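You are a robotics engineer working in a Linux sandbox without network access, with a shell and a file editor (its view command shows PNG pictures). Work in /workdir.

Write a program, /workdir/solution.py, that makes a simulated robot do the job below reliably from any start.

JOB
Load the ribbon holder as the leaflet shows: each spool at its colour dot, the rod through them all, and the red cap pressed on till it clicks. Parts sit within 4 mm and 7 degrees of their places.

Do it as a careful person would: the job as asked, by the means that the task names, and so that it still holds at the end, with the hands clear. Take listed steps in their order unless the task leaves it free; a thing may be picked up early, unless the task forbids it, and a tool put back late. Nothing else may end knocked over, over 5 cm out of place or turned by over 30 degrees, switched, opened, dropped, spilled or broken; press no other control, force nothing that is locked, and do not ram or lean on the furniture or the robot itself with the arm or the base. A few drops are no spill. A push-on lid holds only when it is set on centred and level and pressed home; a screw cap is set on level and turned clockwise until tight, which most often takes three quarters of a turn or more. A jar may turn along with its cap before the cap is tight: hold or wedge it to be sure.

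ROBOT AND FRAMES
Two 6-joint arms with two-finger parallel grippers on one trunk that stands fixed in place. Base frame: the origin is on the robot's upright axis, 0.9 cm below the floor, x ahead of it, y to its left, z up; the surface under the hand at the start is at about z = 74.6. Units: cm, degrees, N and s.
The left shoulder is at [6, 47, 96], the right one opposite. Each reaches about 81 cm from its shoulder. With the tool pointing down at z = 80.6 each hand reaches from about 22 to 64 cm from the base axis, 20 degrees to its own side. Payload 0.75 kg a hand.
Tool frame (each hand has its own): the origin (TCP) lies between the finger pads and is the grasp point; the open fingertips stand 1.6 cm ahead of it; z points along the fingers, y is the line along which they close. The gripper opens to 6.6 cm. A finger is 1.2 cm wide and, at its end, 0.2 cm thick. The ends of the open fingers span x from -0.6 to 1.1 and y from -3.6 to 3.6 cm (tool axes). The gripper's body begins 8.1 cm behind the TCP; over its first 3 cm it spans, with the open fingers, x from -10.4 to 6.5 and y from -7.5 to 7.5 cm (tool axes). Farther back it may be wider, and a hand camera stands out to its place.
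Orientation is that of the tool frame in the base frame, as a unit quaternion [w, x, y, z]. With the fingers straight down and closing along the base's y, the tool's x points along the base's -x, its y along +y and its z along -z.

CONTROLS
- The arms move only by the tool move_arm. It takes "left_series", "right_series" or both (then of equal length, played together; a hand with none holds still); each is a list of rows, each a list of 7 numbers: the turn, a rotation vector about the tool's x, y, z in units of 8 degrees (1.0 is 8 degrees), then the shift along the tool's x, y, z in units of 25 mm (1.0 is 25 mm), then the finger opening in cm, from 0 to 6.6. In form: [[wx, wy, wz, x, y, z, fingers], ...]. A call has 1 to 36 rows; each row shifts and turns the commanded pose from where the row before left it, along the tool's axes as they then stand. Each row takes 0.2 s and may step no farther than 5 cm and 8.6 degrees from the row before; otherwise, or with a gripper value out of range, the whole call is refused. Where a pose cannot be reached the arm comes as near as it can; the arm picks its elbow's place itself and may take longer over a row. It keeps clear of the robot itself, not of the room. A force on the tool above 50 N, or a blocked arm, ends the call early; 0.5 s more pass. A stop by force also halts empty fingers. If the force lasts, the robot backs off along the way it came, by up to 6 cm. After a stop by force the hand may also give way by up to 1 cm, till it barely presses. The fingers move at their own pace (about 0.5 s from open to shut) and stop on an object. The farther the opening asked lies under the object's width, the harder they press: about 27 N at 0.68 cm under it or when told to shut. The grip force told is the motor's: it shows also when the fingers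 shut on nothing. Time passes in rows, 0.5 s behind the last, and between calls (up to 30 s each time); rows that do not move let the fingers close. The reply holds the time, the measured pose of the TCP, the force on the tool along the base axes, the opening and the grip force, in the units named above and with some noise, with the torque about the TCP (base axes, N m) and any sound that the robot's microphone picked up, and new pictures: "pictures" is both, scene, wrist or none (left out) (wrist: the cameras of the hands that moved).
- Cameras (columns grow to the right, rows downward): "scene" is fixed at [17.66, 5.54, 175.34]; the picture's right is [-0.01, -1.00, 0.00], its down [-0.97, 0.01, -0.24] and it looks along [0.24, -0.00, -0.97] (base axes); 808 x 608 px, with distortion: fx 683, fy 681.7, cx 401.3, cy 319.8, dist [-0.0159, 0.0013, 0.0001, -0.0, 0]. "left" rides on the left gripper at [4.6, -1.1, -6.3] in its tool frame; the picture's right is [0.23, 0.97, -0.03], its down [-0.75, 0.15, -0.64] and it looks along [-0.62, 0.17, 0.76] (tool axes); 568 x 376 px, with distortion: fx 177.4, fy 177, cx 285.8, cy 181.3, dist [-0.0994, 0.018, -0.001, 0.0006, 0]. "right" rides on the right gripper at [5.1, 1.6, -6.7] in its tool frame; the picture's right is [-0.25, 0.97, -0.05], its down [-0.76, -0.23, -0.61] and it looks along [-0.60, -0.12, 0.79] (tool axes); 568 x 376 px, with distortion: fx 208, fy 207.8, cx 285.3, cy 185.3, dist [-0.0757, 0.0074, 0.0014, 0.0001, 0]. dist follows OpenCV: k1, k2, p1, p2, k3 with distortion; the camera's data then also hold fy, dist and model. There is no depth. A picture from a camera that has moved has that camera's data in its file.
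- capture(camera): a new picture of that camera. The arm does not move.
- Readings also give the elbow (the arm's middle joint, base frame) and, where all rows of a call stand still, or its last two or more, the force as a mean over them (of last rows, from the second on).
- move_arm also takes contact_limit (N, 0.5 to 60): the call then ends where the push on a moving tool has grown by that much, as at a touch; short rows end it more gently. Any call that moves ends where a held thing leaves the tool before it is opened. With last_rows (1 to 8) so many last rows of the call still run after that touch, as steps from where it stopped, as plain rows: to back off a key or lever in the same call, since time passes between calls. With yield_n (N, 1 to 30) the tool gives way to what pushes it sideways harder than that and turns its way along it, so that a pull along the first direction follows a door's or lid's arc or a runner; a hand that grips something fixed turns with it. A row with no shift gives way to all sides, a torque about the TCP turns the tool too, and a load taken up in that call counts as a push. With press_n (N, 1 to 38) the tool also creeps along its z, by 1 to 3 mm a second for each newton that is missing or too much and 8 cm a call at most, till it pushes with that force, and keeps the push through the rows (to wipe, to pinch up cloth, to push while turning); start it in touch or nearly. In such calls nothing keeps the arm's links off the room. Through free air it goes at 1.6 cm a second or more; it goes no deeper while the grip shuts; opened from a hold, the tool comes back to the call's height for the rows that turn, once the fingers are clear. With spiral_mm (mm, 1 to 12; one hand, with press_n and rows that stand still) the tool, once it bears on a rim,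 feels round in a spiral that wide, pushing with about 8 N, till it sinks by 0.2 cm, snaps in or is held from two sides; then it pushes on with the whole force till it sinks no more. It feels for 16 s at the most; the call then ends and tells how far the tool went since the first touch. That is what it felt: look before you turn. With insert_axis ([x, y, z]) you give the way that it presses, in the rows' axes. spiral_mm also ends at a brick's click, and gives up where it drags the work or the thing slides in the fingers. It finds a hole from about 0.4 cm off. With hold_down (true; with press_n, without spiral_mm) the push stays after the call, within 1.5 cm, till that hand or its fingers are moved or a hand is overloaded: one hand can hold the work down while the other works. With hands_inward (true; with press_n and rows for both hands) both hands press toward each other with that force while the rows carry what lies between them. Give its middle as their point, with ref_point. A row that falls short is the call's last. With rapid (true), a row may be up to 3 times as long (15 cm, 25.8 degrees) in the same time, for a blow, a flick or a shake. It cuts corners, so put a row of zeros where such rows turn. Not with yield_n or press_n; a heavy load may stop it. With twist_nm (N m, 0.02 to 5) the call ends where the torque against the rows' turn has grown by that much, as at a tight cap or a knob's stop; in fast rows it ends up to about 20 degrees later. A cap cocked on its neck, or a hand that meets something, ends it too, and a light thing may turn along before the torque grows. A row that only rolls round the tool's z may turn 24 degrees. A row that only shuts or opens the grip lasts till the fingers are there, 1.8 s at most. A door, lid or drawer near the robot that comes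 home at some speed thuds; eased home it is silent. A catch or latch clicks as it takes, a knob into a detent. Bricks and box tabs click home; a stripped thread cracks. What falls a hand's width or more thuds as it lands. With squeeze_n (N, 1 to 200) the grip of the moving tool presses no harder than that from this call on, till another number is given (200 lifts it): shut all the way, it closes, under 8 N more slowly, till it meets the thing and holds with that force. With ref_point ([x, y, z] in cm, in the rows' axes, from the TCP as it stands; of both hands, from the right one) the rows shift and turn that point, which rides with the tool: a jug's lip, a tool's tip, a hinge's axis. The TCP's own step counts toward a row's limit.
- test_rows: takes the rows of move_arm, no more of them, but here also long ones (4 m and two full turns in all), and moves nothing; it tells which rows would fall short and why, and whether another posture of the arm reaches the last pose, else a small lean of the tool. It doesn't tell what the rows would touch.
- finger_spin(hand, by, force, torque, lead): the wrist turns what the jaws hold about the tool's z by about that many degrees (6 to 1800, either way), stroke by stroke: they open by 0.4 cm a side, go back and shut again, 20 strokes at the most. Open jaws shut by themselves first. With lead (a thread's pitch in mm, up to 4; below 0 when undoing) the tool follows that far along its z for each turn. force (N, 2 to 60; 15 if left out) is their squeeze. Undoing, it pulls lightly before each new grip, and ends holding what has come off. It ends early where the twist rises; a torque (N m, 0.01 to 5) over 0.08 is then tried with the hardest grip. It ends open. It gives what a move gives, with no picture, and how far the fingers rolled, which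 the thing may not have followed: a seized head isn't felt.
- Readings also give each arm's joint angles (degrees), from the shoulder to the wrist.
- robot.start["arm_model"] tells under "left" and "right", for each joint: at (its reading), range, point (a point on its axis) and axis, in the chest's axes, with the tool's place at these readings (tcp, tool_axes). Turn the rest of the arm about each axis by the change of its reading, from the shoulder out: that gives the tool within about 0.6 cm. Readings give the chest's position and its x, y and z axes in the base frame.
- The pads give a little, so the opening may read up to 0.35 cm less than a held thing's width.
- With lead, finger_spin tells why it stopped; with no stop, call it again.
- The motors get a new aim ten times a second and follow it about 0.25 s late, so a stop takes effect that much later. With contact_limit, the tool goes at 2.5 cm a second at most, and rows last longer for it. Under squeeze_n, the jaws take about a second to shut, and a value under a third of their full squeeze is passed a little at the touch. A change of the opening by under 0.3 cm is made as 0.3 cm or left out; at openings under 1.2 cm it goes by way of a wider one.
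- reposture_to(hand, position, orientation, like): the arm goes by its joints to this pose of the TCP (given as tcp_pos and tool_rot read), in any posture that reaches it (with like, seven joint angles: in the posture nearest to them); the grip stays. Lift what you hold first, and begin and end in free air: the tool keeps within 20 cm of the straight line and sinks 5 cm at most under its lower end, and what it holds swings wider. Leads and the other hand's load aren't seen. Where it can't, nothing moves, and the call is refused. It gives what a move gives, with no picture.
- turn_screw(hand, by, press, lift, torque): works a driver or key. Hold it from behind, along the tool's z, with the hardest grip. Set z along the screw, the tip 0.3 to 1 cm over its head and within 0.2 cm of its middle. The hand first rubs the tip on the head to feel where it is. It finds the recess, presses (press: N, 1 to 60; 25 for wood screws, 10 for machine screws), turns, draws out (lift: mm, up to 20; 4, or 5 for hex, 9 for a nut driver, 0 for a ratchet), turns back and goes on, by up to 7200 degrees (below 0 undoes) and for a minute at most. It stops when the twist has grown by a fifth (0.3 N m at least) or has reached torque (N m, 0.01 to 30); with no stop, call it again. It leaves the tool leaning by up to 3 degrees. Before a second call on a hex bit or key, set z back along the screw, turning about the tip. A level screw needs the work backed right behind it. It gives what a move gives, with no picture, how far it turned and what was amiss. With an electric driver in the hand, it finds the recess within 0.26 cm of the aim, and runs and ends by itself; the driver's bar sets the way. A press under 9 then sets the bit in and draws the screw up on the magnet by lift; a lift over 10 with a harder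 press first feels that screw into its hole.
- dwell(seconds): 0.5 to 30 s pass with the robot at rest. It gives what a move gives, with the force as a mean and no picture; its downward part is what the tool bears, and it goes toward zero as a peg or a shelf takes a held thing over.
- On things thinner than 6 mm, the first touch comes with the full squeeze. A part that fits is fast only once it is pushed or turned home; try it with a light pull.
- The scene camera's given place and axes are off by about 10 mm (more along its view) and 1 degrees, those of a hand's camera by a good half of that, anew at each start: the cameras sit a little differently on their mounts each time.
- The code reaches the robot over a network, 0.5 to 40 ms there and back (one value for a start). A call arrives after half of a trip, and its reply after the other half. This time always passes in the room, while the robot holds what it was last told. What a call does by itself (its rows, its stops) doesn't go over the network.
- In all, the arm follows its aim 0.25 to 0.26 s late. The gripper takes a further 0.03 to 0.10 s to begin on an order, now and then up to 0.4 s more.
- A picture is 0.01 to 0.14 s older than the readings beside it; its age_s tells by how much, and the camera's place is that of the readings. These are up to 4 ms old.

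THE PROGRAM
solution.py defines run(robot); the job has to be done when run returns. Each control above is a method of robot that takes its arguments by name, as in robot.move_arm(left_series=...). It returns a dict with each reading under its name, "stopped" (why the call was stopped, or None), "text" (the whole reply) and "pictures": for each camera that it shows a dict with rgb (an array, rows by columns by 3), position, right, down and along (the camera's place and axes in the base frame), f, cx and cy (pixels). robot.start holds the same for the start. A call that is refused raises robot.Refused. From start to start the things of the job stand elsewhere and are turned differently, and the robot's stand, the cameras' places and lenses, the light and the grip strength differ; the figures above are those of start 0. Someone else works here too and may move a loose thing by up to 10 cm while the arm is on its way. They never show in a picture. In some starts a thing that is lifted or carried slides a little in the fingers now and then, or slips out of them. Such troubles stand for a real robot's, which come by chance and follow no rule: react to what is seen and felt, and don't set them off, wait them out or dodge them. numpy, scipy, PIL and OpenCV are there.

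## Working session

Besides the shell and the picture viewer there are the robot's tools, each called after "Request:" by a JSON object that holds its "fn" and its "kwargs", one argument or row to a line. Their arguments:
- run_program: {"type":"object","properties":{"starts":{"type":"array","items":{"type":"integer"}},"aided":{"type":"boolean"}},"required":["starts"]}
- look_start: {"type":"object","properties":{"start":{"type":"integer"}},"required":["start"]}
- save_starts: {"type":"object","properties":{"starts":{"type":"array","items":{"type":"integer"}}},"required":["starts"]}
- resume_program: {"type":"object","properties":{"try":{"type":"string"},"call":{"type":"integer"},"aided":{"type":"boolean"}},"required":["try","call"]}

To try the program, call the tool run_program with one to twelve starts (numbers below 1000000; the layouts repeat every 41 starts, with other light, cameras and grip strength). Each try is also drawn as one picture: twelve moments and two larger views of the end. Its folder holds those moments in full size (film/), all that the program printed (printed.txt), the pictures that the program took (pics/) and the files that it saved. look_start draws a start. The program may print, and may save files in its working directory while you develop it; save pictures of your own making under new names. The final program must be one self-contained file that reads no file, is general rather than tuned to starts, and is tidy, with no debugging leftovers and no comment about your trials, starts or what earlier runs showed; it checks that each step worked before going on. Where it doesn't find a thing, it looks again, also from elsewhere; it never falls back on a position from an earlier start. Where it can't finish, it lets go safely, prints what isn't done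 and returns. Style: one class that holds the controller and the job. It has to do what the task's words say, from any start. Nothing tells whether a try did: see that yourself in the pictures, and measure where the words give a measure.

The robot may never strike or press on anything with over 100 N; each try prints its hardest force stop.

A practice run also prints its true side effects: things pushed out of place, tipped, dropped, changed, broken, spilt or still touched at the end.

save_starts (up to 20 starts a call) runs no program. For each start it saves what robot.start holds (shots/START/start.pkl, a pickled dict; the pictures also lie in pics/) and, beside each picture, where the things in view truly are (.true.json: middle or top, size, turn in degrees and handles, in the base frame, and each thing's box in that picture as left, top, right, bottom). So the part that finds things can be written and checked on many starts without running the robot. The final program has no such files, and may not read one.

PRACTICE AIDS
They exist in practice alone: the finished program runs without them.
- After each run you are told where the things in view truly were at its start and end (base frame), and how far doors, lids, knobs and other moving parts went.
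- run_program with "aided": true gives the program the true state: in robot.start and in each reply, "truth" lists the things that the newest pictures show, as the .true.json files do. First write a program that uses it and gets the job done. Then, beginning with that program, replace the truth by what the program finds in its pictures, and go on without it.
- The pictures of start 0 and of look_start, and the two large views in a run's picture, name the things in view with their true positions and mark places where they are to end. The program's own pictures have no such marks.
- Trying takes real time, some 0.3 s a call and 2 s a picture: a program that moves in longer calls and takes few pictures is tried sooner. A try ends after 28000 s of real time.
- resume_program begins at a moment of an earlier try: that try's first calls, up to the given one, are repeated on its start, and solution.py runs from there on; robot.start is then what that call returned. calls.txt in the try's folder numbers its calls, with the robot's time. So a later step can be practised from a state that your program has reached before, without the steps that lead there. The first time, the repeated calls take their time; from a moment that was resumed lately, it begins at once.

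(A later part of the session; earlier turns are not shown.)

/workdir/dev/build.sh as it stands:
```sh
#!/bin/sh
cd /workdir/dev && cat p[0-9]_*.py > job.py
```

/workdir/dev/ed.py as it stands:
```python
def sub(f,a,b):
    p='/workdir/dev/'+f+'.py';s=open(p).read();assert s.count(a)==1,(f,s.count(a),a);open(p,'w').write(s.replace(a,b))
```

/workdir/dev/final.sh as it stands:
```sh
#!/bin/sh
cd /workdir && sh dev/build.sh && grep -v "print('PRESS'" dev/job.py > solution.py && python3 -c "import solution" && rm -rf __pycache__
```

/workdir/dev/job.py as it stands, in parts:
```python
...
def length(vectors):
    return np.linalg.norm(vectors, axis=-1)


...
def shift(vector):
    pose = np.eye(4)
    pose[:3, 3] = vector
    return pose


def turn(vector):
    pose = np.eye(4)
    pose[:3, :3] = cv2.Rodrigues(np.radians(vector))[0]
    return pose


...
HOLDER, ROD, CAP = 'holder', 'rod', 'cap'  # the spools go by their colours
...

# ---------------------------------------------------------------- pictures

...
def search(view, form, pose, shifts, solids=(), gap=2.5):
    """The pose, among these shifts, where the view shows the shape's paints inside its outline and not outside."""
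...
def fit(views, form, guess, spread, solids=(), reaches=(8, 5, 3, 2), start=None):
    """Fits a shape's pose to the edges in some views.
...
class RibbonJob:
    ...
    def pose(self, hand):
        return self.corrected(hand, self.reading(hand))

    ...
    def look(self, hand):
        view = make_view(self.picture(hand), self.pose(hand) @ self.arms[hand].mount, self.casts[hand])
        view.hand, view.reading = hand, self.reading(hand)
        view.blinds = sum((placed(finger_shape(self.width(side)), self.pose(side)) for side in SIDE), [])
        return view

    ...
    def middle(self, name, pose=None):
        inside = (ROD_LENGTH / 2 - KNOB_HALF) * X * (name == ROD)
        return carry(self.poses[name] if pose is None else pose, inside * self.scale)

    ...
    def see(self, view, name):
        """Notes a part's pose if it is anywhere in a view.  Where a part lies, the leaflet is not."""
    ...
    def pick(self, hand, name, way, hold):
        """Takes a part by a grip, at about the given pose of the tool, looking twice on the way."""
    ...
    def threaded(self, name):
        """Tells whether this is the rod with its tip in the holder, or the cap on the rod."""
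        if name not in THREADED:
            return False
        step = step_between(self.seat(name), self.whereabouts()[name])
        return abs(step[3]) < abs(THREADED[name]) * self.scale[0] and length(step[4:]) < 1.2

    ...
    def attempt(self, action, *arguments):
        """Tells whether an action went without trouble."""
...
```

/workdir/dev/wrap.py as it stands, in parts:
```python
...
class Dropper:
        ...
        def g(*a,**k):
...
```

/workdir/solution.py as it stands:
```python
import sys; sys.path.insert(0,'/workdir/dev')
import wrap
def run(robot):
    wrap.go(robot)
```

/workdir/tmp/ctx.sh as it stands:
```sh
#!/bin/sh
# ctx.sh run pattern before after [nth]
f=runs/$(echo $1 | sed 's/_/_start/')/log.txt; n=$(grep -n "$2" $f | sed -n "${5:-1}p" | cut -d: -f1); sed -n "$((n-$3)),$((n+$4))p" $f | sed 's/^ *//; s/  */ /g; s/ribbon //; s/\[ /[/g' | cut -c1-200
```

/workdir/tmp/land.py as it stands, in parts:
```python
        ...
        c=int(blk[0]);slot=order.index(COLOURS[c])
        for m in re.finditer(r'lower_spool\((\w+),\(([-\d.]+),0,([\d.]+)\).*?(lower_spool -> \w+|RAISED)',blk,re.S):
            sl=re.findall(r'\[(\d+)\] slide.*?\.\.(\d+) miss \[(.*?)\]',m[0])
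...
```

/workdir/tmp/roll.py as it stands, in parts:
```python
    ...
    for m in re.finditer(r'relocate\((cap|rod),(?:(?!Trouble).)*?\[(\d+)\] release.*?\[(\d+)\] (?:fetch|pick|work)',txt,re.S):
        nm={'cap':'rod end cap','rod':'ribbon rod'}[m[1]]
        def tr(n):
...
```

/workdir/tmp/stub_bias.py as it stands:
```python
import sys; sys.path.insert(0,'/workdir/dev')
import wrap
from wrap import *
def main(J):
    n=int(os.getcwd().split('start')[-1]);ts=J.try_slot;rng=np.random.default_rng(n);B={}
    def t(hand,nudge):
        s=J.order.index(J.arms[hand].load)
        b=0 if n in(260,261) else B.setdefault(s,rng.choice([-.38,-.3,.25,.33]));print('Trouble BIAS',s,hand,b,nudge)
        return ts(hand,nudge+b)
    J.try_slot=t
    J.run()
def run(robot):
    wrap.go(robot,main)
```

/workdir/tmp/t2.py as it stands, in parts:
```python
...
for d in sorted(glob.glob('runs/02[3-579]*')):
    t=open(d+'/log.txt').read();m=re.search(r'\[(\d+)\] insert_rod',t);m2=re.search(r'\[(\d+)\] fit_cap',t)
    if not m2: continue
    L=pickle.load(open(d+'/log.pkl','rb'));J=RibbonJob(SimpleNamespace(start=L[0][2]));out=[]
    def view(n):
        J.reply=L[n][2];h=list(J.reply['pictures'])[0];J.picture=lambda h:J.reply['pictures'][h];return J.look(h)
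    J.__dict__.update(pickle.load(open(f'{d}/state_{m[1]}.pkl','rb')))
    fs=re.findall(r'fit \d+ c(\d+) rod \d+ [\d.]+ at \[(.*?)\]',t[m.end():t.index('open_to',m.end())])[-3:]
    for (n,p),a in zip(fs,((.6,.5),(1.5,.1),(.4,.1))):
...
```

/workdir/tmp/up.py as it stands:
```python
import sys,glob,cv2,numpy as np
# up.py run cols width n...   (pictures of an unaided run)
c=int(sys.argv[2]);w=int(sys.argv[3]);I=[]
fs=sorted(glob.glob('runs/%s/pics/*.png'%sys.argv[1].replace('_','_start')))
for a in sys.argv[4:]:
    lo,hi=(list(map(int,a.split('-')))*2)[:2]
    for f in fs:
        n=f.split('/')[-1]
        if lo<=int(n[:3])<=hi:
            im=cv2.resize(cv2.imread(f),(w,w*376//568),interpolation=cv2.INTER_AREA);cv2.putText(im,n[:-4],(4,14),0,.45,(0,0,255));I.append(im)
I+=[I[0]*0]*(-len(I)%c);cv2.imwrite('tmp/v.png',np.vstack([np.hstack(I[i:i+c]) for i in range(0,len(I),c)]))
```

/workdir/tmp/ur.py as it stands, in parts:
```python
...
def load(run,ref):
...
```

```bash
cd /workdir && cat > tmp/e3.py <<'EOF'
import sys; sys.path.insert(0,'/workdir/dev')
from ed import sub
sub('p6_look','''    def measure(self, view, name, guess, slack=0.6, rise=0.5):
        """Fits a part that lies near a guess, and notes its pose.  Tells whether it is there.
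''','''    def match(self, view, name, guess, slack=0.6, rise=0.5):
        """Fits a part that lies near a guess.
''')
sub('p6_look','''        found = fit([view], form, guess, np.array(spread), solids, start=start)
''','''        return fit([view], form, guess, np.array(spread), solids, start=start)

    def measure(self, view, name, guess, *doubts):
        """Tells whether a view shows a part near a guess, and notes its pose if so."""
        found = self.match(view, name, guess, *doubts)
''')
sub('p6_look','''            return False
        for planes, _ in self.leaflet:
''','''            return False
        if name == ROD and not self.threaded(ROD):
            ways = self.poses[ROD], self.poses[ROD] @ shift(2 * self.middle(ROD, np.eye(4))) @ turn(180 * Z)
            self.poses[ROD] = max((self.match(view, ROD, way) for way in ways), key=lambda found: found.count).pose
        for planes, _ in self.leaflet:
''')
sub('p6_look','''        """Notes a part's pose if it is anywhere in a view.  Where a part lies, the leaflet is not."""
''','''        """Notes a part's pose if it is anywhere in a view, trying the rod both ways round.  Where a part lies, the leaflet is not."""
''')
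sub('p7_calib','''            found = any(self.see(view, name) for view in views) or self.attempt(self.find, name)
''','''            found = any(self.see(view, name) for view in views)
            if name == ROD or not found:  # views of the holder may miss an end of the rod
                found = self.attempt(self.find, name)
''')
EOF
python3 tmp/e3.py && sh dev/build.sh && cat > tmp/t3.py <<'EOF'
import sys;sys.path.insert(0,'/workdir/dev')
from dbg import *
import glob,re
for d in sorted(glob.glob('runs/02[3-79]*')):
    t=open(d+'/log.txt').read();m=re.search(r'\[(\d+)\] insert_rod',t)
    if not m: continue
    L=pickle.load(open(d+'/log.pkl','rb'));J=RibbonJob(SimpleNamespace(start=L[0][2]));out=[]
    def view(n):
        J.reply=L[n][2];h=list(J.reply['pictures'])[0];J.picture=lambda h:J.reply['pictures'][h];return J.look(h)
    J.__dict__.update(pickle.load(open(f'{d}/state_{m[1]}.pkl','rb')))
    n=int(re.findall(r'fit \d+ c(\d+) rod ',t[m.end():t.index('pick(',m.end())])[-1]);v=view(n);g=J.poses[ROD].copy()
    T=next(x for x in J.reply['truth'] if x['name']=='ribbon rod');P=[]
    for fl,off in product((0,1),(0,-2.5,2.5)):
        J.poses[ROD]=g@shift((off+15.6*fl)*X)@turn(180*fl*Z);assert J.see(v,ROD);P.append(J.poses[ROD][:3,3])
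    f=J.match(v,ROD,J.poses[ROD]);print(d[5:].replace('start',''),round(np.ptp(P,axis=0).max(),2),round(f.share,2),round(length(J.middle(ROD)-T['centre']),1),end=' | ',flush=True)
EOF
OMP_NUM_THREADS=1 python3 tmp/t3.py; cp tmp/stub_bias.py solution.py; sed -i 's/b=0 if n in(260,261) else/b=0 if n>300 else/; s/\[-.38,-.3,.25,.33\]/[-.3,-.22,-.15,.2]/' solution.py
```

```text
023_205 0.01 0.86 0.4 | 023_206 0.05 0.84 0.3 | 023_207 0.0 0.9 0.3 | 023_208 0.04 0.85 0.6 | 023_211 0.03 0.89 0.3 | 023_212 0.04 0.89 0.4 | 023_215 0.07 0.89 0.5 | 024_213 0.03 0.87 0.2 | 024_214 0.0 0.85 0.2 | 024_216 0.04 0.83 0.4 | 024_218 0.02 0.89 0.8 | 024_221 2.8 0.86 0.7 | 024_222 0.02 0.84 1.1 | 024_234 0.03 0.89 0.5 | 025_235 0.1 0.85 0.6 | 025_236 0.05 0.83 0.2 | 025_237 0.03 0.87 0.6 | 025_239 0.04 0.85 0.7 | 025_240 0.01 0.89 0.6 | 025_241 0.06 0.89 0.6 | 025_242 0.04 0.85 0.5 | 026_260 0.01 0.88 0.5 | 026_261 0.02 0.89 0.4 | 026_262 0.03 0.88 0.6 | 026_349 0.03 0.85 0.2 | 026_356 0.0 0.86 0.2 | 027_19 0.01 0.87 0.7 | 027_243 0.07 0.85 0.5 | 027_244 0.04 0.85 0.2 | 027_260 0.02 0.87 0.5 | 027_261 0.01 0.9 0.5 | 027_33 0.02 0.85 0.8 | 029_401 0.08 0.87 0.5 | 029_403 0.04 0.87 0.7 | 
```

Request:
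{"fn": "run_program", "kwargs": {
  "starts": [356,403,106,246,247,248],
  "aided": true
}}

```text
start 356: the program ran to its end; ended at 822 s after 376 calls; force stops 0; side effects: none; picture: runs/030_start356/film.png
truly, at the start (base frame, cm): ribbon holder middle [39.2, -3.9, 77.5], turned -178.0 degrees; red ribbon spool middle [46.8, -30.5, 75.4], turned -45.0 degrees; green ribbon spool middle [49.1, 27.3, 75.4], turned 132.0 degrees; blue ribbon spool middle [33.9, -31.7, 75.4], turned -147.0 degrees; yellow ribbon spool middle [52.8, 10.2, 75.4], turned 129.0 degrees; black ribbon spool middle [25.8, -26.3, 75.4], turned -2.0 degrees; ribbon rod middle [33.3, 12.8, 76.5], turned 175.0 degrees; rod end cap middle [30.4, -13.2, 76.0], turned -5.0 degrees; blue project board middle [42.2, -5.7, 75.1], turned -95.0 degrees
truly, at the end (base frame, cm): ribbon holder middle [41.2, -4.0, 77.5], turned -93.0 degrees; red ribbon spool middle [41.5, 1.1, 78.5], turned -3.0 degrees; green ribbon spool middle [41.3, -1.4, 78.5], turned 177.0 degrees; blue ribbon spool middle [41.2, -4.0, 78.5], turned 177.0 degrees; yellow ribbon spool middle [41.0, -6.5, 78.5], turned -3.0 degrees; black ribbon spool middle [40.9, -9.0, 78.5], turned 177.0 degrees; ribbon rod middle [41.2, -3.6, 78.5], turned -3.0 degrees
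Trouble BIAS 0 right 0 0
Trouble BIAS 4 right 0 0
Trouble BIAS 2 right 0 0
Trouble BIAS 1 left 0 0
Trouble BIAS 3 left 0 0
The holder is loaded.
calls 376 real 784 cpu 28 sim 822.3

start 403: the program ran to its end; ended at 761 s after 355 calls; force stops 0; side effects: none; picture: runs/030_start403/film.png
truly, at the start (base frame, cm): ribbon holder middle [44.2, -6.0, 81.5], turned 1.0 degrees; red ribbon spool middle [60.4, 7.3, 79.6], turned 16.0 degrees; black ribbon spool middle [35.3, -29.6, 79.6], turned -126.0 degrees; green ribbon spool middle [51.9, -29.5, 79.6], turned -26.0 degrees; yellow ribbon spool middle [39.9, -38.2, 79.6], turned -73.0 degrees; blue ribbon spool middle [57.5, 25.5, 79.6], turned -108.0 degrees; ribbon rod middle [39.9, 10.6, 80.6], turned -5.0 degrees; rod end cap middle [37.2, -15.3, 80.1], turned -5.0 degrees; blue project board middle [48.5, -7.7, 79.2], turned -95.0 degrees; leaflet middle [76.6, -5.7, 91.2], turned -95.0 degrees
truly, at the end (base frame, cm): ribbon holder middle [47.6, -2.6, 81.5], turned -91.0 degrees; red ribbon spool middle [47.7, 2.4, 82.4], turned 179.0 degrees; black ribbon spool middle [47.6, -0.1, 82.4], turned 179.0 degrees; green ribbon spool middle [47.6, -2.6, 82.4], turned -1.0 degrees; ribbon rod middle [47.6, -2.3, 82.4], turned -1.0 degrees
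Trouble BIAS 0 left 0 0
Trouble BIAS 4 left 0 0
Trouble BIAS 2 right 0 0
Trouble BIAS 1 right 0 0
Trouble BIAS 3 right 0 0
The holder is loaded.
calls 355 real 753 cpu 27 sim 760.9

start 106: the program ran to its end; ended at 910 s after 430 calls; force stops 0; side effects: none; picture: runs/030_start106/film.png
truly, at the start (base frame, cm): ribbon holder middle [34.6, 5.4, 72.6], turned -115.0 degrees; red ribbon spool middle [42.9, 18.5, 70.6], turned -53.0 degrees; blue ribbon spool middle [28.4, -15.6, 70.6], turned 56.0 degrees; green ribbon spool middle [29.4, -23.1, 70.6], turned 169.0 degrees; black ribbon spool middle [38.0, 32.8, 70.6], turned -158.0 degrees; yellow ribbon spool middle [35.9, -18.3, 70.6], turned -93.0 degrees; ribbon rod middle [24.3, 21.4, 71.7], turned -1.0 degrees; rod end cap middle [23.6, -3.0, 71.2], turned -1.0 degrees; blue project board middle [34.2, 4.9, 70.4], turned -91.0 degrees; leaflet middle [61.9, 5.0, 82.3], turned -89.0 degrees
truly, at the end (base frame, cm): ribbon holder middle [37.1, 3.2, 72.6], turned -96.0 degrees; red ribbon spool middle [37.6, 7.9, 73.5], turned 174.0 degrees; blue ribbon spool middle [37.3, 5.5, 73.5], turned 174.0 degrees; green ribbon spool middle [37.1, 3.2, 73.5], turned -6.0 degrees; black ribbon spool middle [36.9, 0.8, 73.5], turned -6.0 degrees; yellow ribbon spool middle [36.6, -1.6, 73.5], turned -6.0 degrees; ribbon rod middle [37.2, 3.5, 73.5], turned -6.0 degrees; rod end cap middle [36.3, -4.6, 73.5], turned -6.0 degrees
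Trouble BIAS 0 left -0.15 0
Trouble BIAS 4 right 0.2 0
Trouble BIAS 4 right 0.2 -0.18
Trouble BIAS 2 right -0.3 0
Trouble: the blue spool is not where it was.
Trouble BIAS 1 right -0.3 0
Trouble BIAS 1 right -0.3 -0.18
Trouble BIAS 1 right -0.3 0.12
Trouble BIAS 3 left -0.22 0
Trouble BIAS 3 left -0.22 0.12
The holder is loaded.
calls 430 real 905 cpu 31 sim 909.8

start 246: the program ran to its end; ended at 816 s after 380 calls; force stops 0; side effects: none; picture: runs/030_start246/film.png
truly, at the start (base frame, cm): ribbon holder middle [44.4, -7.3, 78.1], turned 96.0 degrees; red ribbon spool middle [48.5, 13.0, 76.2], turned -33.0 degrees; green ribbon spool middle [51.3, 31.9, 76.2], turned -140.0 degrees; blue ribbon spool middle [49.5, -28.1, 76.2], turned -121.0 degrees; yellow ribbon spool middle [60.9, -23.0, 76.2], turned -37.0 degrees; black ribbon spool middle [35.4, -29.8, 76.2], turned 111.0 degrees; ribbon rod middle [36.0, 15.0, 77.2], turned 4.0 degrees; rod end cap middle [37.3, -9.5, 76.8], turned 4.0 degrees; blue project board middle [47.0, -0.8, 75.9], turned -86.0 degrees
truly, at the end (base frame, cm): ribbon holder middle [44.1, -2.8, 78.1], turned -91.0 degrees; red ribbon spool middle [44.2, 2.0, 79.0], turned 179.0 degrees; green ribbon spool middle [44.1, -0.4, 79.0], turned 179.0 degrees; blue ribbon spool middle [44.0, -2.7, 79.0], turned 179.0 degrees; yellow ribbon spool middle [44.0, -5.1, 79.0], turned 179.0 degrees; black ribbon spool middle [43.9, -7.5, 79.0], turned -1.0 degrees; ribbon rod middle [44.1, -2.5, 79.0], turned -1.0 degrees; rod end cap middle [43.9, -10.7, 79.0], turned 179.0 degrees
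Trouble BIAS 0 left -0.15 0
Trouble BIAS 4 right -0.22 0
Trouble BIAS 2 right -0.15 0
Trouble BIAS 1 left -0.22 0
Trouble BIAS 1 left -0.22 -0.18
Trouble BIAS 1 left -0.22 0.12
Trouble BIAS 3 right -0.22 0
The holder is loaded.
calls 380 real 790 cpu 32 sim 816.0

start 247: the program ran to its end; ended at 944 s after 438 calls; force stops 0; side effects: none; picture: runs/030_start247/film.png
truly, at the start (base frame, cm): ribbon holder middle [46.0, -8.8, 83.7], turned -106.0 degrees; red ribbon spool middle [54.1, -28.1, 81.8], turned -93.0 degrees; black ribbon spool middle [50.3, 23.0, 81.8], turned -17.0 degrees; green ribbon spool middle [47.3, -33.4, 81.8], turned 141.0 degrees; blue ribbon spool middle [35.7, -26.0, 81.8], turned 160.0 degrees; yellow ribbon spool middle [67.5, 17.2, 81.3], turned 102.0 degrees; ribbon rod middle [34.6, 8.2, 82.8], turned 4.0 degrees; rod end cap middle [35.9, -17.4, 82.4], turned 4.0 degrees; blue project board middle [45.6, -8.3, 81.5], turned -86.0 degrees; leaflet middle [74.0, -8.2, 93.5], turned -85.0 degrees
truly, at the end (base frame, cm): ribbon holder middle [42.7, -8.4, 83.7], turned -88.0 degrees; red ribbon spool middle [42.5, -3.4, 84.6], turned -178.0 degrees; black ribbon spool middle [42.6, -5.8, 84.6], turned 2.0 degrees; green ribbon spool middle [42.7, -8.4, 84.6], turned -178.0 degrees; blue ribbon spool middle [42.8, -10.8, 84.6], turned 2.0 degrees; yellow ribbon spool middle [42.8, -13.3, 84.6], turned -178.0 degrees; ribbon rod middle [42.7, -8.0, 84.6], turned 2.0 degrees; rod end cap middle [42.9, -16.6, 84.6], turned 2.0 degrees; blue project board middle [45.7, -8.3, 81.5], turned -86.0 degrees
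Trouble: the views of the holder disagree.
Trouble BIAS 0 right -0.22 0
Trouble BIAS 4 left 0.2 0
Trouble BIAS 2 right -0.22 0
Trouble BIAS 2 right -0.22 -0.18
Trouble BIAS 2 right -0.22 0.12
Trouble BIAS 1 left -0.15 0
Trouble BIAS 1 left -0.15 -0.18
Trouble BIAS 1 left -0.15 0.12
Trouble BIAS 3 right -0.22 0
The holder is loaded.
calls 438 real 884 cpu 37 sim 943.9

start 248: the program ran to its end; ended at 789 s after 370 calls; force stops 0; side effects: none; picture: runs/030_start248/film.png
truly, at the start (base frame, cm): ribbon holder middle [50.6, -0.9, 78.7], turned -84.0 degrees; red ribbon spool middle [39.9, -17.0, 76.7], turned 23.0 degrees; black ribbon spool middle [60.0, -28.3, 76.7], turned -119.0 degrees; green ribbon spool middle [58.1, 32.0, 76.7], turned 148.0 degrees; yellow ribbon spool middle [44.4, -30.2, 76.7], turned -174.0 degrees; blue ribbon spool middle [55.3, 23.9, 76.7], turned 104.0 degrees; ribbon rod middle [40.9, 20.3, 77.8], turned 1.0 degrees; rod end cap middle [41.0, -5.1, 77.3], turned 1.0 degrees; blue project board middle [51.6, 3.4, 76.4], turned -89.0 degrees
truly, at the end (base frame, cm): ribbon holder middle [51.6, -1.4, 78.7], turned -83.0 degrees; red ribbon spool middle [50.9, 3.5, 79.6], turned 7.0 degrees; black ribbon spool middle [51.2, 1.0, 79.7], turned 7.0 degrees; green ribbon spool middle [51.6, -1.4, 79.6], turned -173.0 degrees; yellow ribbon spool middle [51.9, -3.8, 79.6], turned -173.0 degrees; blue ribbon spool middle [52.2, -6.4, 79.6], turned -173.0 degrees; ribbon rod middle [51.5, -1.1, 79.6], turned 7.0 degrees; rod end cap middle [52.5, -9.5, 79.6], turned 7.0 degrees
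Trouble: the red spool is not where it was.
Trouble BIAS 0 right -0.15 0
Trouble BIAS 4 left -0.15 0
Trouble BIAS 2 left 0.2 0
Trouble BIAS 1 right -0.15 0
Trouble BIAS 3 right -0.3 0
Trouble BIAS 3 right -0.3 0.12
Trouble BIAS 3 right -0.3 0.3
The holder is loaded.
calls 370 real 759 cpu 29 sim 788.6
```

```bash
cd /workdir; for r in runs/030*; do echo $r $(grep -o "gauge -> [0-9.]*\|lower_spool -> [A-Z]" $r/log.txt | sed 's/gauge -> /|/; s/lower_spool -> //' | tr '\n' ' '); done; for r in 356 403; do grep "~.*end cap" runs/030_start$r/log.txt | tail -1; grep -c snap runs/030_start$r/log.txt; done; sh tmp/ctx.sh 030_247 RAISED 30 1 | grep "~\|RAISED"; sh tmp/ctx.sh 030_248 RAISED 8 1 | grep "~\|RAISED"; sh tmp/ctx.sh 030_106 RAISED 8 1 | grep "~\|RAISED"
```

```text
runs/030_start106 |45.17 T T |45.18 T F |45.15 T T |44.65 T T |44.92 F |44.93 F |44.94 T T |44.97 T F |55.29 T T
runs/030_start246 |45.19 T T |44.98 T T |45.29 T T |45.31 F |45.38 F |45.31 T T |45.23 T T
runs/030_start247 |44.82 T T |45.40 T T |44.93 T F |45.06 T F |45.04 T T |44.82 T F |44.81 F |44.88 T T |45.45 T T
runs/030_start248 |45.14 T T |51.63 T T |45.79 T T |44.76 T T |45.14 T F |48.15 T F |52.35 T T
runs/030_start356 |45.23 T T |45.06 T T |45.07 T T |45.44 T T |45.05 T T
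runs/030_start403 |45.69 T T |44.90 T T |45.03 T T |45.15 T T |45.02 T T
      ~[338] rod end cap [40.6, -16.9, 78.3] -> [40.5, -14.8, 78.7] yaw 177.0 tilt 89
1
      ~[336] rod end cap [47.2, -11.9, 82.6] -> [47.1, -11.5, 82.5] yaw -2.0 tilt 90
1
RAISED the views of the holder disagree in circle_holder
~[50] red spool [39.9, -17.0, 76.7] -> [40.0, -17.6, 76.7] yaw 23.0 tilt 0
~[51] red spool [40.0, -17.6, 76.7] -> [40.5, -22.1, 76.7] yaw 22.0 tilt 0
RAISED the red spool is not where it was in pick
~[170] blue spool [28.4, -15.6, 70.6] -> [28.9, -15.2, 70.6] yaw 56.0 tilt 0
~[171] blue spool [28.9, -15.2, 70.6] -> [31.9, -12.0, 70.6] yaw 61.0 tilt 0
RAISED the blue spool is not where it was in pick
```

```bash
cd /workdir && sed -n "1,$(grep -n RAISED runs/030_start247/log.txt | head -1 | cut -d: -f1)p" runs/030_start247/log.txt | grep "fit \|~" | sed 's/^ *//; s/  */ /g' | cut -c1-150; tail -12 runs/030_start356/log.txt | sed 's/^ *//; s/  */ /g' | cut -c1-170; rm -f tmp/v.png; python3 - <<'EOF'
import glob,cv2,numpy as np
I=[cv2.resize(cv2.imread(sorted(glob.glob(f'runs/{r}/pics/*.png'))[-1]),(568,376)) for r in('030_start356','030_start403','028_start405')]
cv2.imwrite('tmp/v.png',np.hstack(I))
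EOF
```

```text
fit 1 c1 x 84 1.00 at [ 0.31 -0.77 -0.74] ax 0.2/0.0 d [-0.17 -0.01 0.21 0.31 -0.77 -0.74] 
fit 2 c2 x 76 0.90 at [0.14 0.23 0.37] ax -0.2/0.0 d [ 0.18 -0. -0.24 0.14 0.23 0.37] 
fit 3 c6 holder 155 0.95 at [45.98 -8.24 79.99] ax 72.1/-1.2 d [ 1.53 1.19 -0.07 0.07 0.01 0.99] err [-0.02 0.56 -0.73] true yaw -106.0 tilt 0
fit 4 c8 holder 220 0.99 at [45.44 -8.46 80.12] ax 72.0/0.1 d [ 1.66 -0.13 -0.07 -0.38 0.44 0.14] err [-0.56 0.34 -0.59] true yaw -106.0 tilt 0
fit 5 c10 holder 200 0.97 at [46.35 -8.23 81.54] ax 72.3/0.8 d [ 1.05 -0.77 0.57 0.96 0.25 -1.5 ] err [0.35 0.57 0.83] true yaw -106.0 tilt 0
~[11] ribbon holder [46.0, -8.8, 83.7] -> [38.0, -7.7, 83.7] yaw -105.0 tilt 0
fit 6 c12 holder 13 0.06 at [46.05 -9.07 82.57] ax 73.1/0.2 d [ 0.01 -0.18 1.15 -0.01 0.42 0.42] err [ 8.05 -1.37 1.86] true yaw -105.0 tilt 0
fit 7 c14 holder 26 0.13 at [45.94 -7.82 81.54] ax 72.9/0.0 d [ 0.65 -0.02 0.99 1.15 0.9 -0.61] err [ 7.94 -0.12 0.82] true yaw -105.0 tilt 0
fit 8 c16 holder 0 0.00 at [46.45 -9.19 82.15] ax 72.0/0.0 d [ 0. 0. 0. -0. 0. 0.] err [ 8.45 -1.49 1.44] true yaw -105.0 tilt 0
fit 9 c18 holder 0 0.00 at [46.45 -9.19 82.15] ax 72.0/0.0 d [ 0. 0. 0. -0. 0. 0.] err [ 8.45 -1.49 1.44] true yaw -105.0 tilt 0
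fit 10 c20 holder 0 0.00 at [46.45 -9.19 82.15] ax 72.0/0.0 d [ 0. 0. 0. -0. 0. 0.] err [ 8.45 -1.49 1.44] true yaw -105.0 tilt 0
fit 11 c23 holder 0 0.00 at [46.45 -9.19 82.15] ax 72.0/0.0 d [ 0. 0. 0. -0. 0. 0.] err [ 8.45 -1.49 1.44] true yaw -105.0 tilt 0
fit 12 c25 holder 0 0.00 at [46.45 -9.19 82.15] ax 72.0/0.0 d [ 0. 0. 0. -0. 0. 0.] err [ 8.45 -1.49 1.44] true yaw -105.0 tilt 0
fit 13 c27 holder 0 0.00 at [46.45 -9.19 82.15] ax 72.0/0.0 d [ 0. 0. 0. -0. 0. 0.] err [ 8.45 -1.49 1.44] true yaw -105.0 tilt 0
fit 14 c29 holder 0 0.00 at [46.45 -9.19 82.15] ax 72.0/0.0 d [ 0. 0. 0. -0. 0. 0.] err [ 8.45 -1.49 1.44] true yaw -105.0 tilt 0
fit 15 c31 holder 0 0.00 at [46.45 -9.19 82.15] ax 72.0/0.0 d [ 0. 0. 0. -0. 0. 0.] err [ 8.45 -1.49 1.44] true yaw -105.0 tilt 0
fit 16 c33 holder 0 0.00 at [46.45 -9.19 82.15] ax 72.0/0.0 d [ 0. 0. 0. -0. 0. 0.] err [ 8.45 -1.49 1.44] true yaw -105.0 tilt 0
fit 17 c35 holder 0 0.00 at [46.45 -9.19 82.15] ax 72.0/0.0 d [ 0. 0. 0. -0. 0. 0.] err [ 8.45 -1.49 1.44] true yaw -105.0 tilt 0
fit 18 c38 holder 0 0.00 at [46.45 -9.19 82.15] ax 72.0/0.0 d [ 0. 0. 0. -0. 0. 0.] err [ 8.45 -1.49 1.44] true yaw -105.0 tilt 0
match -> .
inspect -> .
find -> .
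[373] match(.,cap,[ 40.62 -12.51 78.42])
fit 360 c373 cap 39 0.95 at [ 40.55 -12.54 78.06] ax -92.2/-0.2 d [-0. 0.06 0.85 0.04 -0.07 -0.36] err [-0.15 -0.24 -0.44] true yaw 177.0 tilt 90
match -> .
missing -> []
[373] release(left)
[373] open_to(left,5.22,0.31) -> 5.18
[374] slide(left,[ 32. 42. 108.]) ..375 miss [ 0.12 0.26 -0.22] [ 0.33 -0.23 0.03] F [-5.8, 0.5, -3.9]
The holder is loaded.
calls 376 real 784 cpu 28 sim 822.3
```

View /workdir/tmp/v.png

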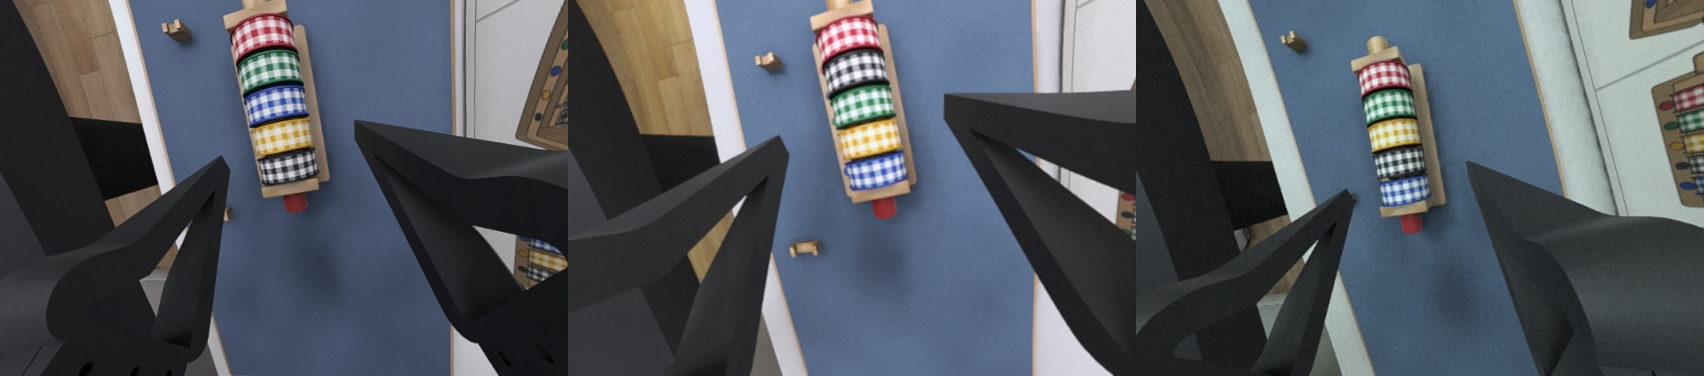

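```bash
cd /workdir && sh dev/final.sh && cp solution.py tmp/final_031.py && diff tmp/final_028.py solution.py; grep -c "print(" solution.py
```

```text
842,843c842,843
<     def measure(self, view, name, guess, slack=0.6, rise=0.5):
<         """Fits a part that lies near a guess, and notes its pose.  Tells whether it is there.
---
>     def match(self, view, name, guess, slack=0.6, rise=0.5):
>         """Fits a part that lies near a guess.
848a849,850
>         if name == ROD:  # the shaft alone fits anywhere along it, and a post of its rest looks like the knob
>             guess, _ = search(view, form, guess, grid((3.6, slack, 0), 0.15) @ aimed(0 * X, guess[:3, 0])[:3, :3].T, solids)
850c852,856
<         found = fit([view], form, guess, np.array(spread), solids, start=start)
---
>         return fit([view], form, guess, np.array(spread), solids, start=start)
> 
>     def measure(self, view, name, guess, *doubts):
>         """Tells whether a view shows a part near a guess, and notes its pose if so."""
>         found = self.match(view, name, guess, *doubts)
867c873
<         """Notes a part's pose if it is anywhere in a view.  Where a part lies, the leaflet is not."""
---
>         """Notes a part's pose if it is anywhere in a view, trying the rod both ways round.  Where a part lies, the leaflet is not."""
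870a877,879
>         if name == ROD and not self.threaded(ROD):
>             ways = self.poses[ROD], self.poses[ROD] @ shift(2 * self.middle(ROD, np.eye(4))) @ turn(180 * Z)
>             self.poses[ROD] = max((self.match(view, ROD, way) for way in ways), key=lambda found: found.count).pose
1035c1044,1046
<             found = any(self.see(view, name) for view in views) or self.attempt(self.find, name)
---
>             found = any(self.see(view, name) for view in views)
>             if name == ROD or not found:  # views of the holder may miss an end of the rod
>                 found = self.attempt(self.find, name)
1283c1294
<         lean, nudges = self.gauge(hand), [0, -0.22, 0.25, -0.42, 0.45]
---
>         lean, nudges = self.gauge(hand), [0, -0.18, 0.12, -0.36, 0.3]
1292c1303
<                 nudges = [other for other in nudges if other > nudge]
---
>                 nudges.sort(key=lambda other: other < nudge)
2
```

Request:
{"fn": "run_program", "kwargs": {
  "starts": [40,407,408,410,411,412,413]
}}

```text
start 40: the program ran to its end; ended at 878 s after 383 calls; force stops 0; side effects: none; picture: runs/031_start40/film.png
truly, at the start (base frame, cm): ribbon holder middle [47.5, 4.5, 82.0], turned 111.0 degrees; red ribbon spool middle [37.1, -24.1, 80.1], turned -111.0 degrees; yellow ribbon spool middle [55.1, 14.8, 80.1], turned -145.0 degrees; green ribbon spool middle [62.2, -10.7, 80.1], turned 94.0 degrees; black ribbon spool middle [51.0, -22.0, 80.1], turned 12.0 degrees; blue ribbon spool middle [51.2, 33.2, 80.1], turned 40.0 degrees; ribbon rod middle [36.1, 14.5, 81.1], turned 6.0 degrees; rod end cap middle [38.2, -10.0, 80.7], turned 6.0 degrees; blue project board middle [47.6, -0.9, 79.8], turned -84.0 degrees
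truly, at the end (base frame, cm): ribbon holder middle [47.3, 2.6, 82.0], turned -91.0 degrees; red ribbon spool middle [47.4, 7.4, 82.9], turned 179.0 degrees; yellow ribbon spool middle [47.4, 5.0, 82.9], turned -1.0 degrees; green ribbon spool middle [47.3, 2.6, 82.9], turned -1.0 degrees; black ribbon spool middle [47.3, 0.2, 82.9], turned 179.0 degrees; blue ribbon spool middle [47.3, -2.3, 82.9], turned 179.0 degrees; ribbon rod middle [47.3, 2.8, 82.9], turned -1.0 degrees; rod end cap middle [47.2, -5.4, 82.9], turned 179.0 degrees
The holder is loaded.

start 407: the program ran to its end; ended at 1713 s after 704 calls; force stops 0; side effects: none; picture: runs/031_start407/film.png
truly, at the start (base frame, cm): ribbon holder middle [42.0, -10.9, 73.9], turned -118.0 degrees; red ribbon spool middle [47.1, 21.0, 72.0], turned -37.0 degrees; green ribbon spool middle [55.1, 5.9, 72.0], turned -68.0 degrees; yellow ribbon spool middle [48.7, -21.5, 72.0], turned -36.0 degrees; black ribbon spool middle [27.0, -27.9, 72.0], turned 48.0 degrees; blue ribbon spool middle [34.7, -35.6, 72.0], turned 81.0 degrees; ribbon rod middle [33.6, 12.0, 73.1], turned -2.0 degrees; rod end cap middle [32.1, -13.3, 72.6], turned -2.0 degrees; blue project board middle [43.2, -5.5, 71.7], turned -92.0 degrees
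truly, at the end (base frame, cm): ribbon holder middle [40.1, -4.2, 73.9], turned 89.0 degrees; red ribbon spool middle [40.1, 0.8, 74.9], turned 179.0 degrees; green ribbon spool middle [40.1, -1.7, 74.9], turned -1.0 degrees; yellow ribbon spool middle [40.1, -4.2, 74.9], turned -1.0 degrees; black ribbon spool middle [40.0, -6.7, 74.9], turned 179.0 degrees; blue ribbon spool middle [40.0, -9.2, 74.9], turned -1.0 degrees; ribbon rod middle [40.1, -4.0, 74.9], turned -1.0 degrees; rod end cap middle [35.8, -20.1, 72.0], turned 176.0 degrees
Trouble: stopped in row 3 (right hand): the held thing left the tool; the commanded pose is now the measured one.
Trouble: the holder is not where it was.
Trouble: the holder is not where it was.
Trouble: the holder is not where it was.
Trouble: the holder is not where it was.
Trouble: the holder is not where it was.
Trouble: the holder is not where it was.
Trouble: the holder is not where it was.
Trouble: the holder is not where it was.
Trouble: the holder is not where it was.
Trouble: the holder is not where it was.
Trouble: the holder is not where it was.
Not fitted: cap.

start 408: the program ran to its end; ended at 740 s after 339 calls; force stops 0; side effects: none; picture: runs/031_start408/film.png
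truly, at the start (base frame, cm): ribbon holder middle [45.0, 3.8, 72.4], turned -74.0 degrees; red ribbon spool middle [30.8, -23.0, 70.4], turned -113.0 degrees; yellow ribbon spool middle [55.2, 17.1, 70.4], turned 140.0 degrees; black ribbon spool middle [54.7, -13.6, 70.4], turned 16.0 degrees; blue ribbon spool middle [46.9, -24.9, 70.4], turned 71.0 degrees; green ribbon spool middle [50.2, 30.9, 70.4], turned 133.0 degrees; ribbon rod middle [34.8, 14.3, 71.5], turned 0.0 degrees; rod end cap middle [34.2, -11.8, 71.0], turned 0.0 degrees; blue project board middle [45.1, -3.3, 70.1], turned -90.0 degrees; leaflet middle [73.5, -6.4, 82.0], turned -91.0 degrees
truly, at the end (base frame, cm): ribbon holder middle [42.5, -0.5, 72.4], turned -92.0 degrees; red ribbon spool middle [42.6, 4.6, 73.3], turned -2.0 degrees; yellow ribbon spool middle [42.5, 2.1, 73.3], turned 178.0 degrees; black ribbon spool middle [42.5, -0.5, 73.3], turned 178.0 degrees; blue ribbon spool middle [42.4, -3.0, 73.3], turned -2.0 degrees; green ribbon spool middle [42.3, -5.5, 73.3], turned 178.0 degrees; ribbon rod middle [42.5, -0.2, 73.4], turned -2.0 degrees; rod end cap middle [42.2, -8.9, 73.4], turned 178.0 degrees
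The holder is loaded.

start 410: the program ran to its end; ended at 775 s after 353 calls; force stops 0; side effects: none; picture: runs/031_start410/film.png
truly, at the start (base frame, cm): ribbon holder middle [44.4, -7.3, 78.1], turned 96.0 degrees; red ribbon spool middle [48.5, 13.0, 76.2], turned -33.0 degrees; green ribbon spool middle [51.3, 31.9, 76.2], turned -140.0 degrees; blue ribbon spool middle [49.5, -28.1, 76.2], turned -121.0 degrees; yellow ribbon spool middle [60.9, -23.0, 76.2], turned -37.0 degrees; black ribbon spool middle [35.4, -29.8, 76.2], turned 111.0 degrees; ribbon rod middle [36.0, 15.0, 77.2], turned 4.0 degrees; rod end cap middle [37.3, -9.5, 76.8], turned 4.0 degrees; blue project board middle [47.0, -0.8, 75.9], turned -86.0 degrees
truly, at the end (base frame, cm): ribbon holder middle [45.6, -1.5, 78.1], turned -90.0 degrees; red ribbon spool middle [45.6, 3.3, 79.0], turned -180.0 degrees; green ribbon spool middle [45.6, 0.9, 79.0], turned 0.0 degrees; blue ribbon spool middle [45.6, -1.6, 79.0], turned -180.0 degrees; yellow ribbon spool middle [45.6, -3.9, 79.0], turned -180.0 degrees; black ribbon spool middle [45.6, -6.3, 79.0], turned 0.0 degrees; ribbon rod middle [45.6, -1.2, 79.0], turned 0.0 degrees; rod end cap middle [45.6, -9.4, 79.0], turned 180.0 degrees
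The holder is loaded.

start 411: the program ran to its end; ended at 559 s after 185 calls; force stops 0; side effects: none; picture: runs/031_start411/film.png
truly, at the start (base frame, cm): ribbon holder middle [46.0, -8.8, 83.7], turned -106.0 degrees; red ribbon spool middle [54.1, -28.1, 81.8], turned -93.0 degrees; black ribbon spool middle [50.4, 22.9, 81.8], turned -17.0 degrees; green ribbon spool middle [47.3, -33.4, 81.8], turned 141.0 degrees; blue ribbon spool middle [35.7, -26.1, 81.8], turned 160.0 degrees; yellow ribbon spool middle [67.5, 17.2, 81.3], turned 102.0 degrees; ribbon rod middle [34.6, 8.2, 82.8], turned 4.0 degrees; rod end cap middle [35.9, -17.4, 82.4], turned 4.0 degrees; blue project board middle [45.6, -8.3, 81.5], turned -86.0 degrees
truly, at the end (base frame, cm): ribbon holder middle [43.0, -5.1, 83.7], turned -91.0 degrees; red ribbon spool middle [43.1, 0.0, 84.6], turned 179.0 degrees; black ribbon spool middle [50.4, 23.0, 81.8], turned -17.0 degrees; green ribbon spool middle [47.3, -33.4, 81.8], turned 141.0 degrees; blue ribbon spool middle [35.7, -26.1, 81.8], turned 160.0 degrees; yellow ribbon spool middle [75.5, 20.3, 81.3], turned 102.0 degrees; ribbon rod middle [34.6, 8.2, 82.8], turned 4.0 degrees; blue project board middle [45.6, -8.3, 81.5], turned -86.0 degrees
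Trouble: the yellow spool is nowhere to be seen.
Trouble: the yellow spool is not where it was.
Trouble: the yellow spool is out of reach.
Trouble: the yellow spool is out of reach.
Trouble: the yellow spool is out of reach.
Trouble: the yellow spool is out of reach.
Trouble: the yellow spool is out of reach.
Trouble: the yellow spool is out of reach.
Trouble: the yellow spool is out of reach.
Trouble: the yellow spool is out of reach.
Trouble: the yellow spool is out of reach.
Trouble: the yellow spool is out of reach.
Trouble: the yellow spool is out of reach.
Not fitted: green spool, blue spool, yellow spool, black spool, rod, cap.

start 412: the program ran to its end; ended at 766 s after 359 calls; force stops 0; side effects: none; picture: runs/031_start412/film.png
truly, at the start (base frame, cm): ribbon holder middle [50.6, -0.9, 78.7], turned -84.0 degrees; red ribbon spool middle [39.9, -17.0, 76.7], turned 23.0 degrees; black ribbon spool middle [60.0, -28.3, 76.7], turned -119.0 degrees; green ribbon spool middle [58.1, 32.0, 76.7], turned 148.0 degrees; yellow ribbon spool middle [44.4, -30.2, 76.7], turned -174.0 degrees; blue ribbon spool middle [55.3, 23.9, 76.7], turned 104.0 degrees; ribbon rod middle [40.9, 20.3, 77.8], turned 1.0 degrees; rod end cap middle [41.0, -5.1, 77.3], turned 1.0 degrees; blue project board middle [51.6, 3.4, 76.4], turned -89.0 degrees
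truly, at the end (base frame, cm): ribbon holder middle [51.3, -1.5, 78.7], turned -87.0 degrees; red ribbon spool middle [51.0, 3.4, 79.6], turned 3.0 degrees; black ribbon spool middle [51.1, 1.0, 79.6], turned -177.0 degrees; green ribbon spool middle [51.3, -1.6, 79.7], turned -177.0 degrees; yellow ribbon spool middle [51.4, -3.9, 79.6], turned 3.0 degrees; blue ribbon spool middle [51.5, -6.5, 79.6], turned -177.0 degrees; ribbon rod middle [51.2, -1.2, 79.6], turned 3.0 degrees; rod end cap middle [51.7, -9.6, 79.6], turned 3.0 degrees
The holder is loaded.

start 413: the program ran to its end; ended at 831 s after 381 calls; force stops 0; side effects: none; picture: runs/031_start413/film.png
truly, at the start (base frame, cm): ribbon holder middle [48.7, -2.3, 72.1], turned 101.0 degrees; red ribbon spool middle [59.5, 19.8, 70.1], turned -62.0 degrees; yellow ribbon spool middle [54.6, -30.9, 70.1], turned 77.0 degrees; blue ribbon spool middle [55.4, 31.8, 69.9], turned -160.0 degrees; green ribbon spool middle [45.3, -24.2, 70.1], turned 180.0 degrees; black ribbon spool middle [61.6, -13.6, 70.1], turned -44.0 degrees; ribbon rod middle [40.4, 12.0, 71.2], turned 3.0 degrees; rod end cap middle [41.0, -12.6, 70.7], turned 3.0 degrees; blue project board middle [51.6, -4.1, 69.8], turned -87.0 degrees; leaflet middle [80.4, -1.7, 81.7], turned -86.0 degrees
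truly, at the end (base frame, cm): ribbon holder middle [48.5, -1.4, 72.1], turned -91.0 degrees; red ribbon spool middle [48.6, 3.4, 73.1], turned -1.0 degrees; yellow ribbon spool middle [48.6, 1.0, 73.1], turned -1.0 degrees; blue ribbon spool middle [48.5, -1.4, 73.1], turned 179.0 degrees; green ribbon spool middle [48.5, -3.8, 73.1], turned -1.0 degrees; black ribbon spool middle [48.4, -6.2, 73.1], turned 179.0 degrees; ribbon rod middle [48.5, -1.1, 73.1], turned -1.0 degrees; rod end cap middle [48.4, -9.4, 73.1], turned 179.0 degrees
The holder is loaded.
```

```bash
cd /workdir && for r in 407 411; do ls runs/031_start$r/pics/*.png | sed 's/.*\///; s/.png//; s/_left/l/; s/_right/r/; s/_scene/s/' | tr '\n' ' '; echo; echo; done; rm -f tmp/v.png; python3 tmp/up.py 031_407 4 470 45-135
```

```text
000l 000r 000s 001l 002r 005s 007r 010r 012r 015r 018r 020r 023r 025r 030l 035l 039l 042l 044l 047l 049l 053r 056s 058l 061s 063l 067r 070r 073r 084r 086r 090r 092r 096r 100r 113r 117l 119l 123l 129l 131l 135l 145r 147r 149r 153r 158r 160r 166r 175r 177r 179r 185r 190r 192r 197r 206r 210l 212l 217l 223l 225l 230l 241r 244r 246r 250r 257r 259r 262r 270r 274l 276l 280l 290r 292r 315r 323r 330r 333r 336l 338l 341r 344r 346r 350r 361r 365l 367l 370r 373r 375r 380r 390l 400r 402r 405l 407l 411r 413r 415r 419r 429l 439r 441r 444l 446l 450r 452r 454r 457r 466l 476r 478r 481l 483l 486r 489r 491r 495r 504l 513r 516r 519l 521l 524r 526r 528r 532r 542l 551r 553r 556l 558l 562r 564r 566r 570r 579l 589r 591r 594l 596l 599r 601r 603r 607r 617l 626r 628r 631l 633l 636r 638r 640r 644r 653l 662r 664r 667l 669l 673r 675r 677r 681r 692r 695l 697l 701r 703r 705r 709r 718l 727r 729r 732l 734l 738r 740r 742r 747r 756l 

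000l 000r 000s 001l 002r 005s 007r 010r 012r 015r 018r 021r 023r 026r 031l 033l 036l 039l 041l 044l 046l 050r 055l 058s 060r 063r 067l 070l 072l 075l 079r 081r 084r 086r 089r 091r 097r 110r 112r 114r 119r 125r 127r 132r 140r 143s 145l 147l 151r 155l 159r 162l 166r 169l 173r 176l 180r 183l 187r 190l 194r 197l 201r 204l 208r 211l 214r 218l 221r 225l 
```

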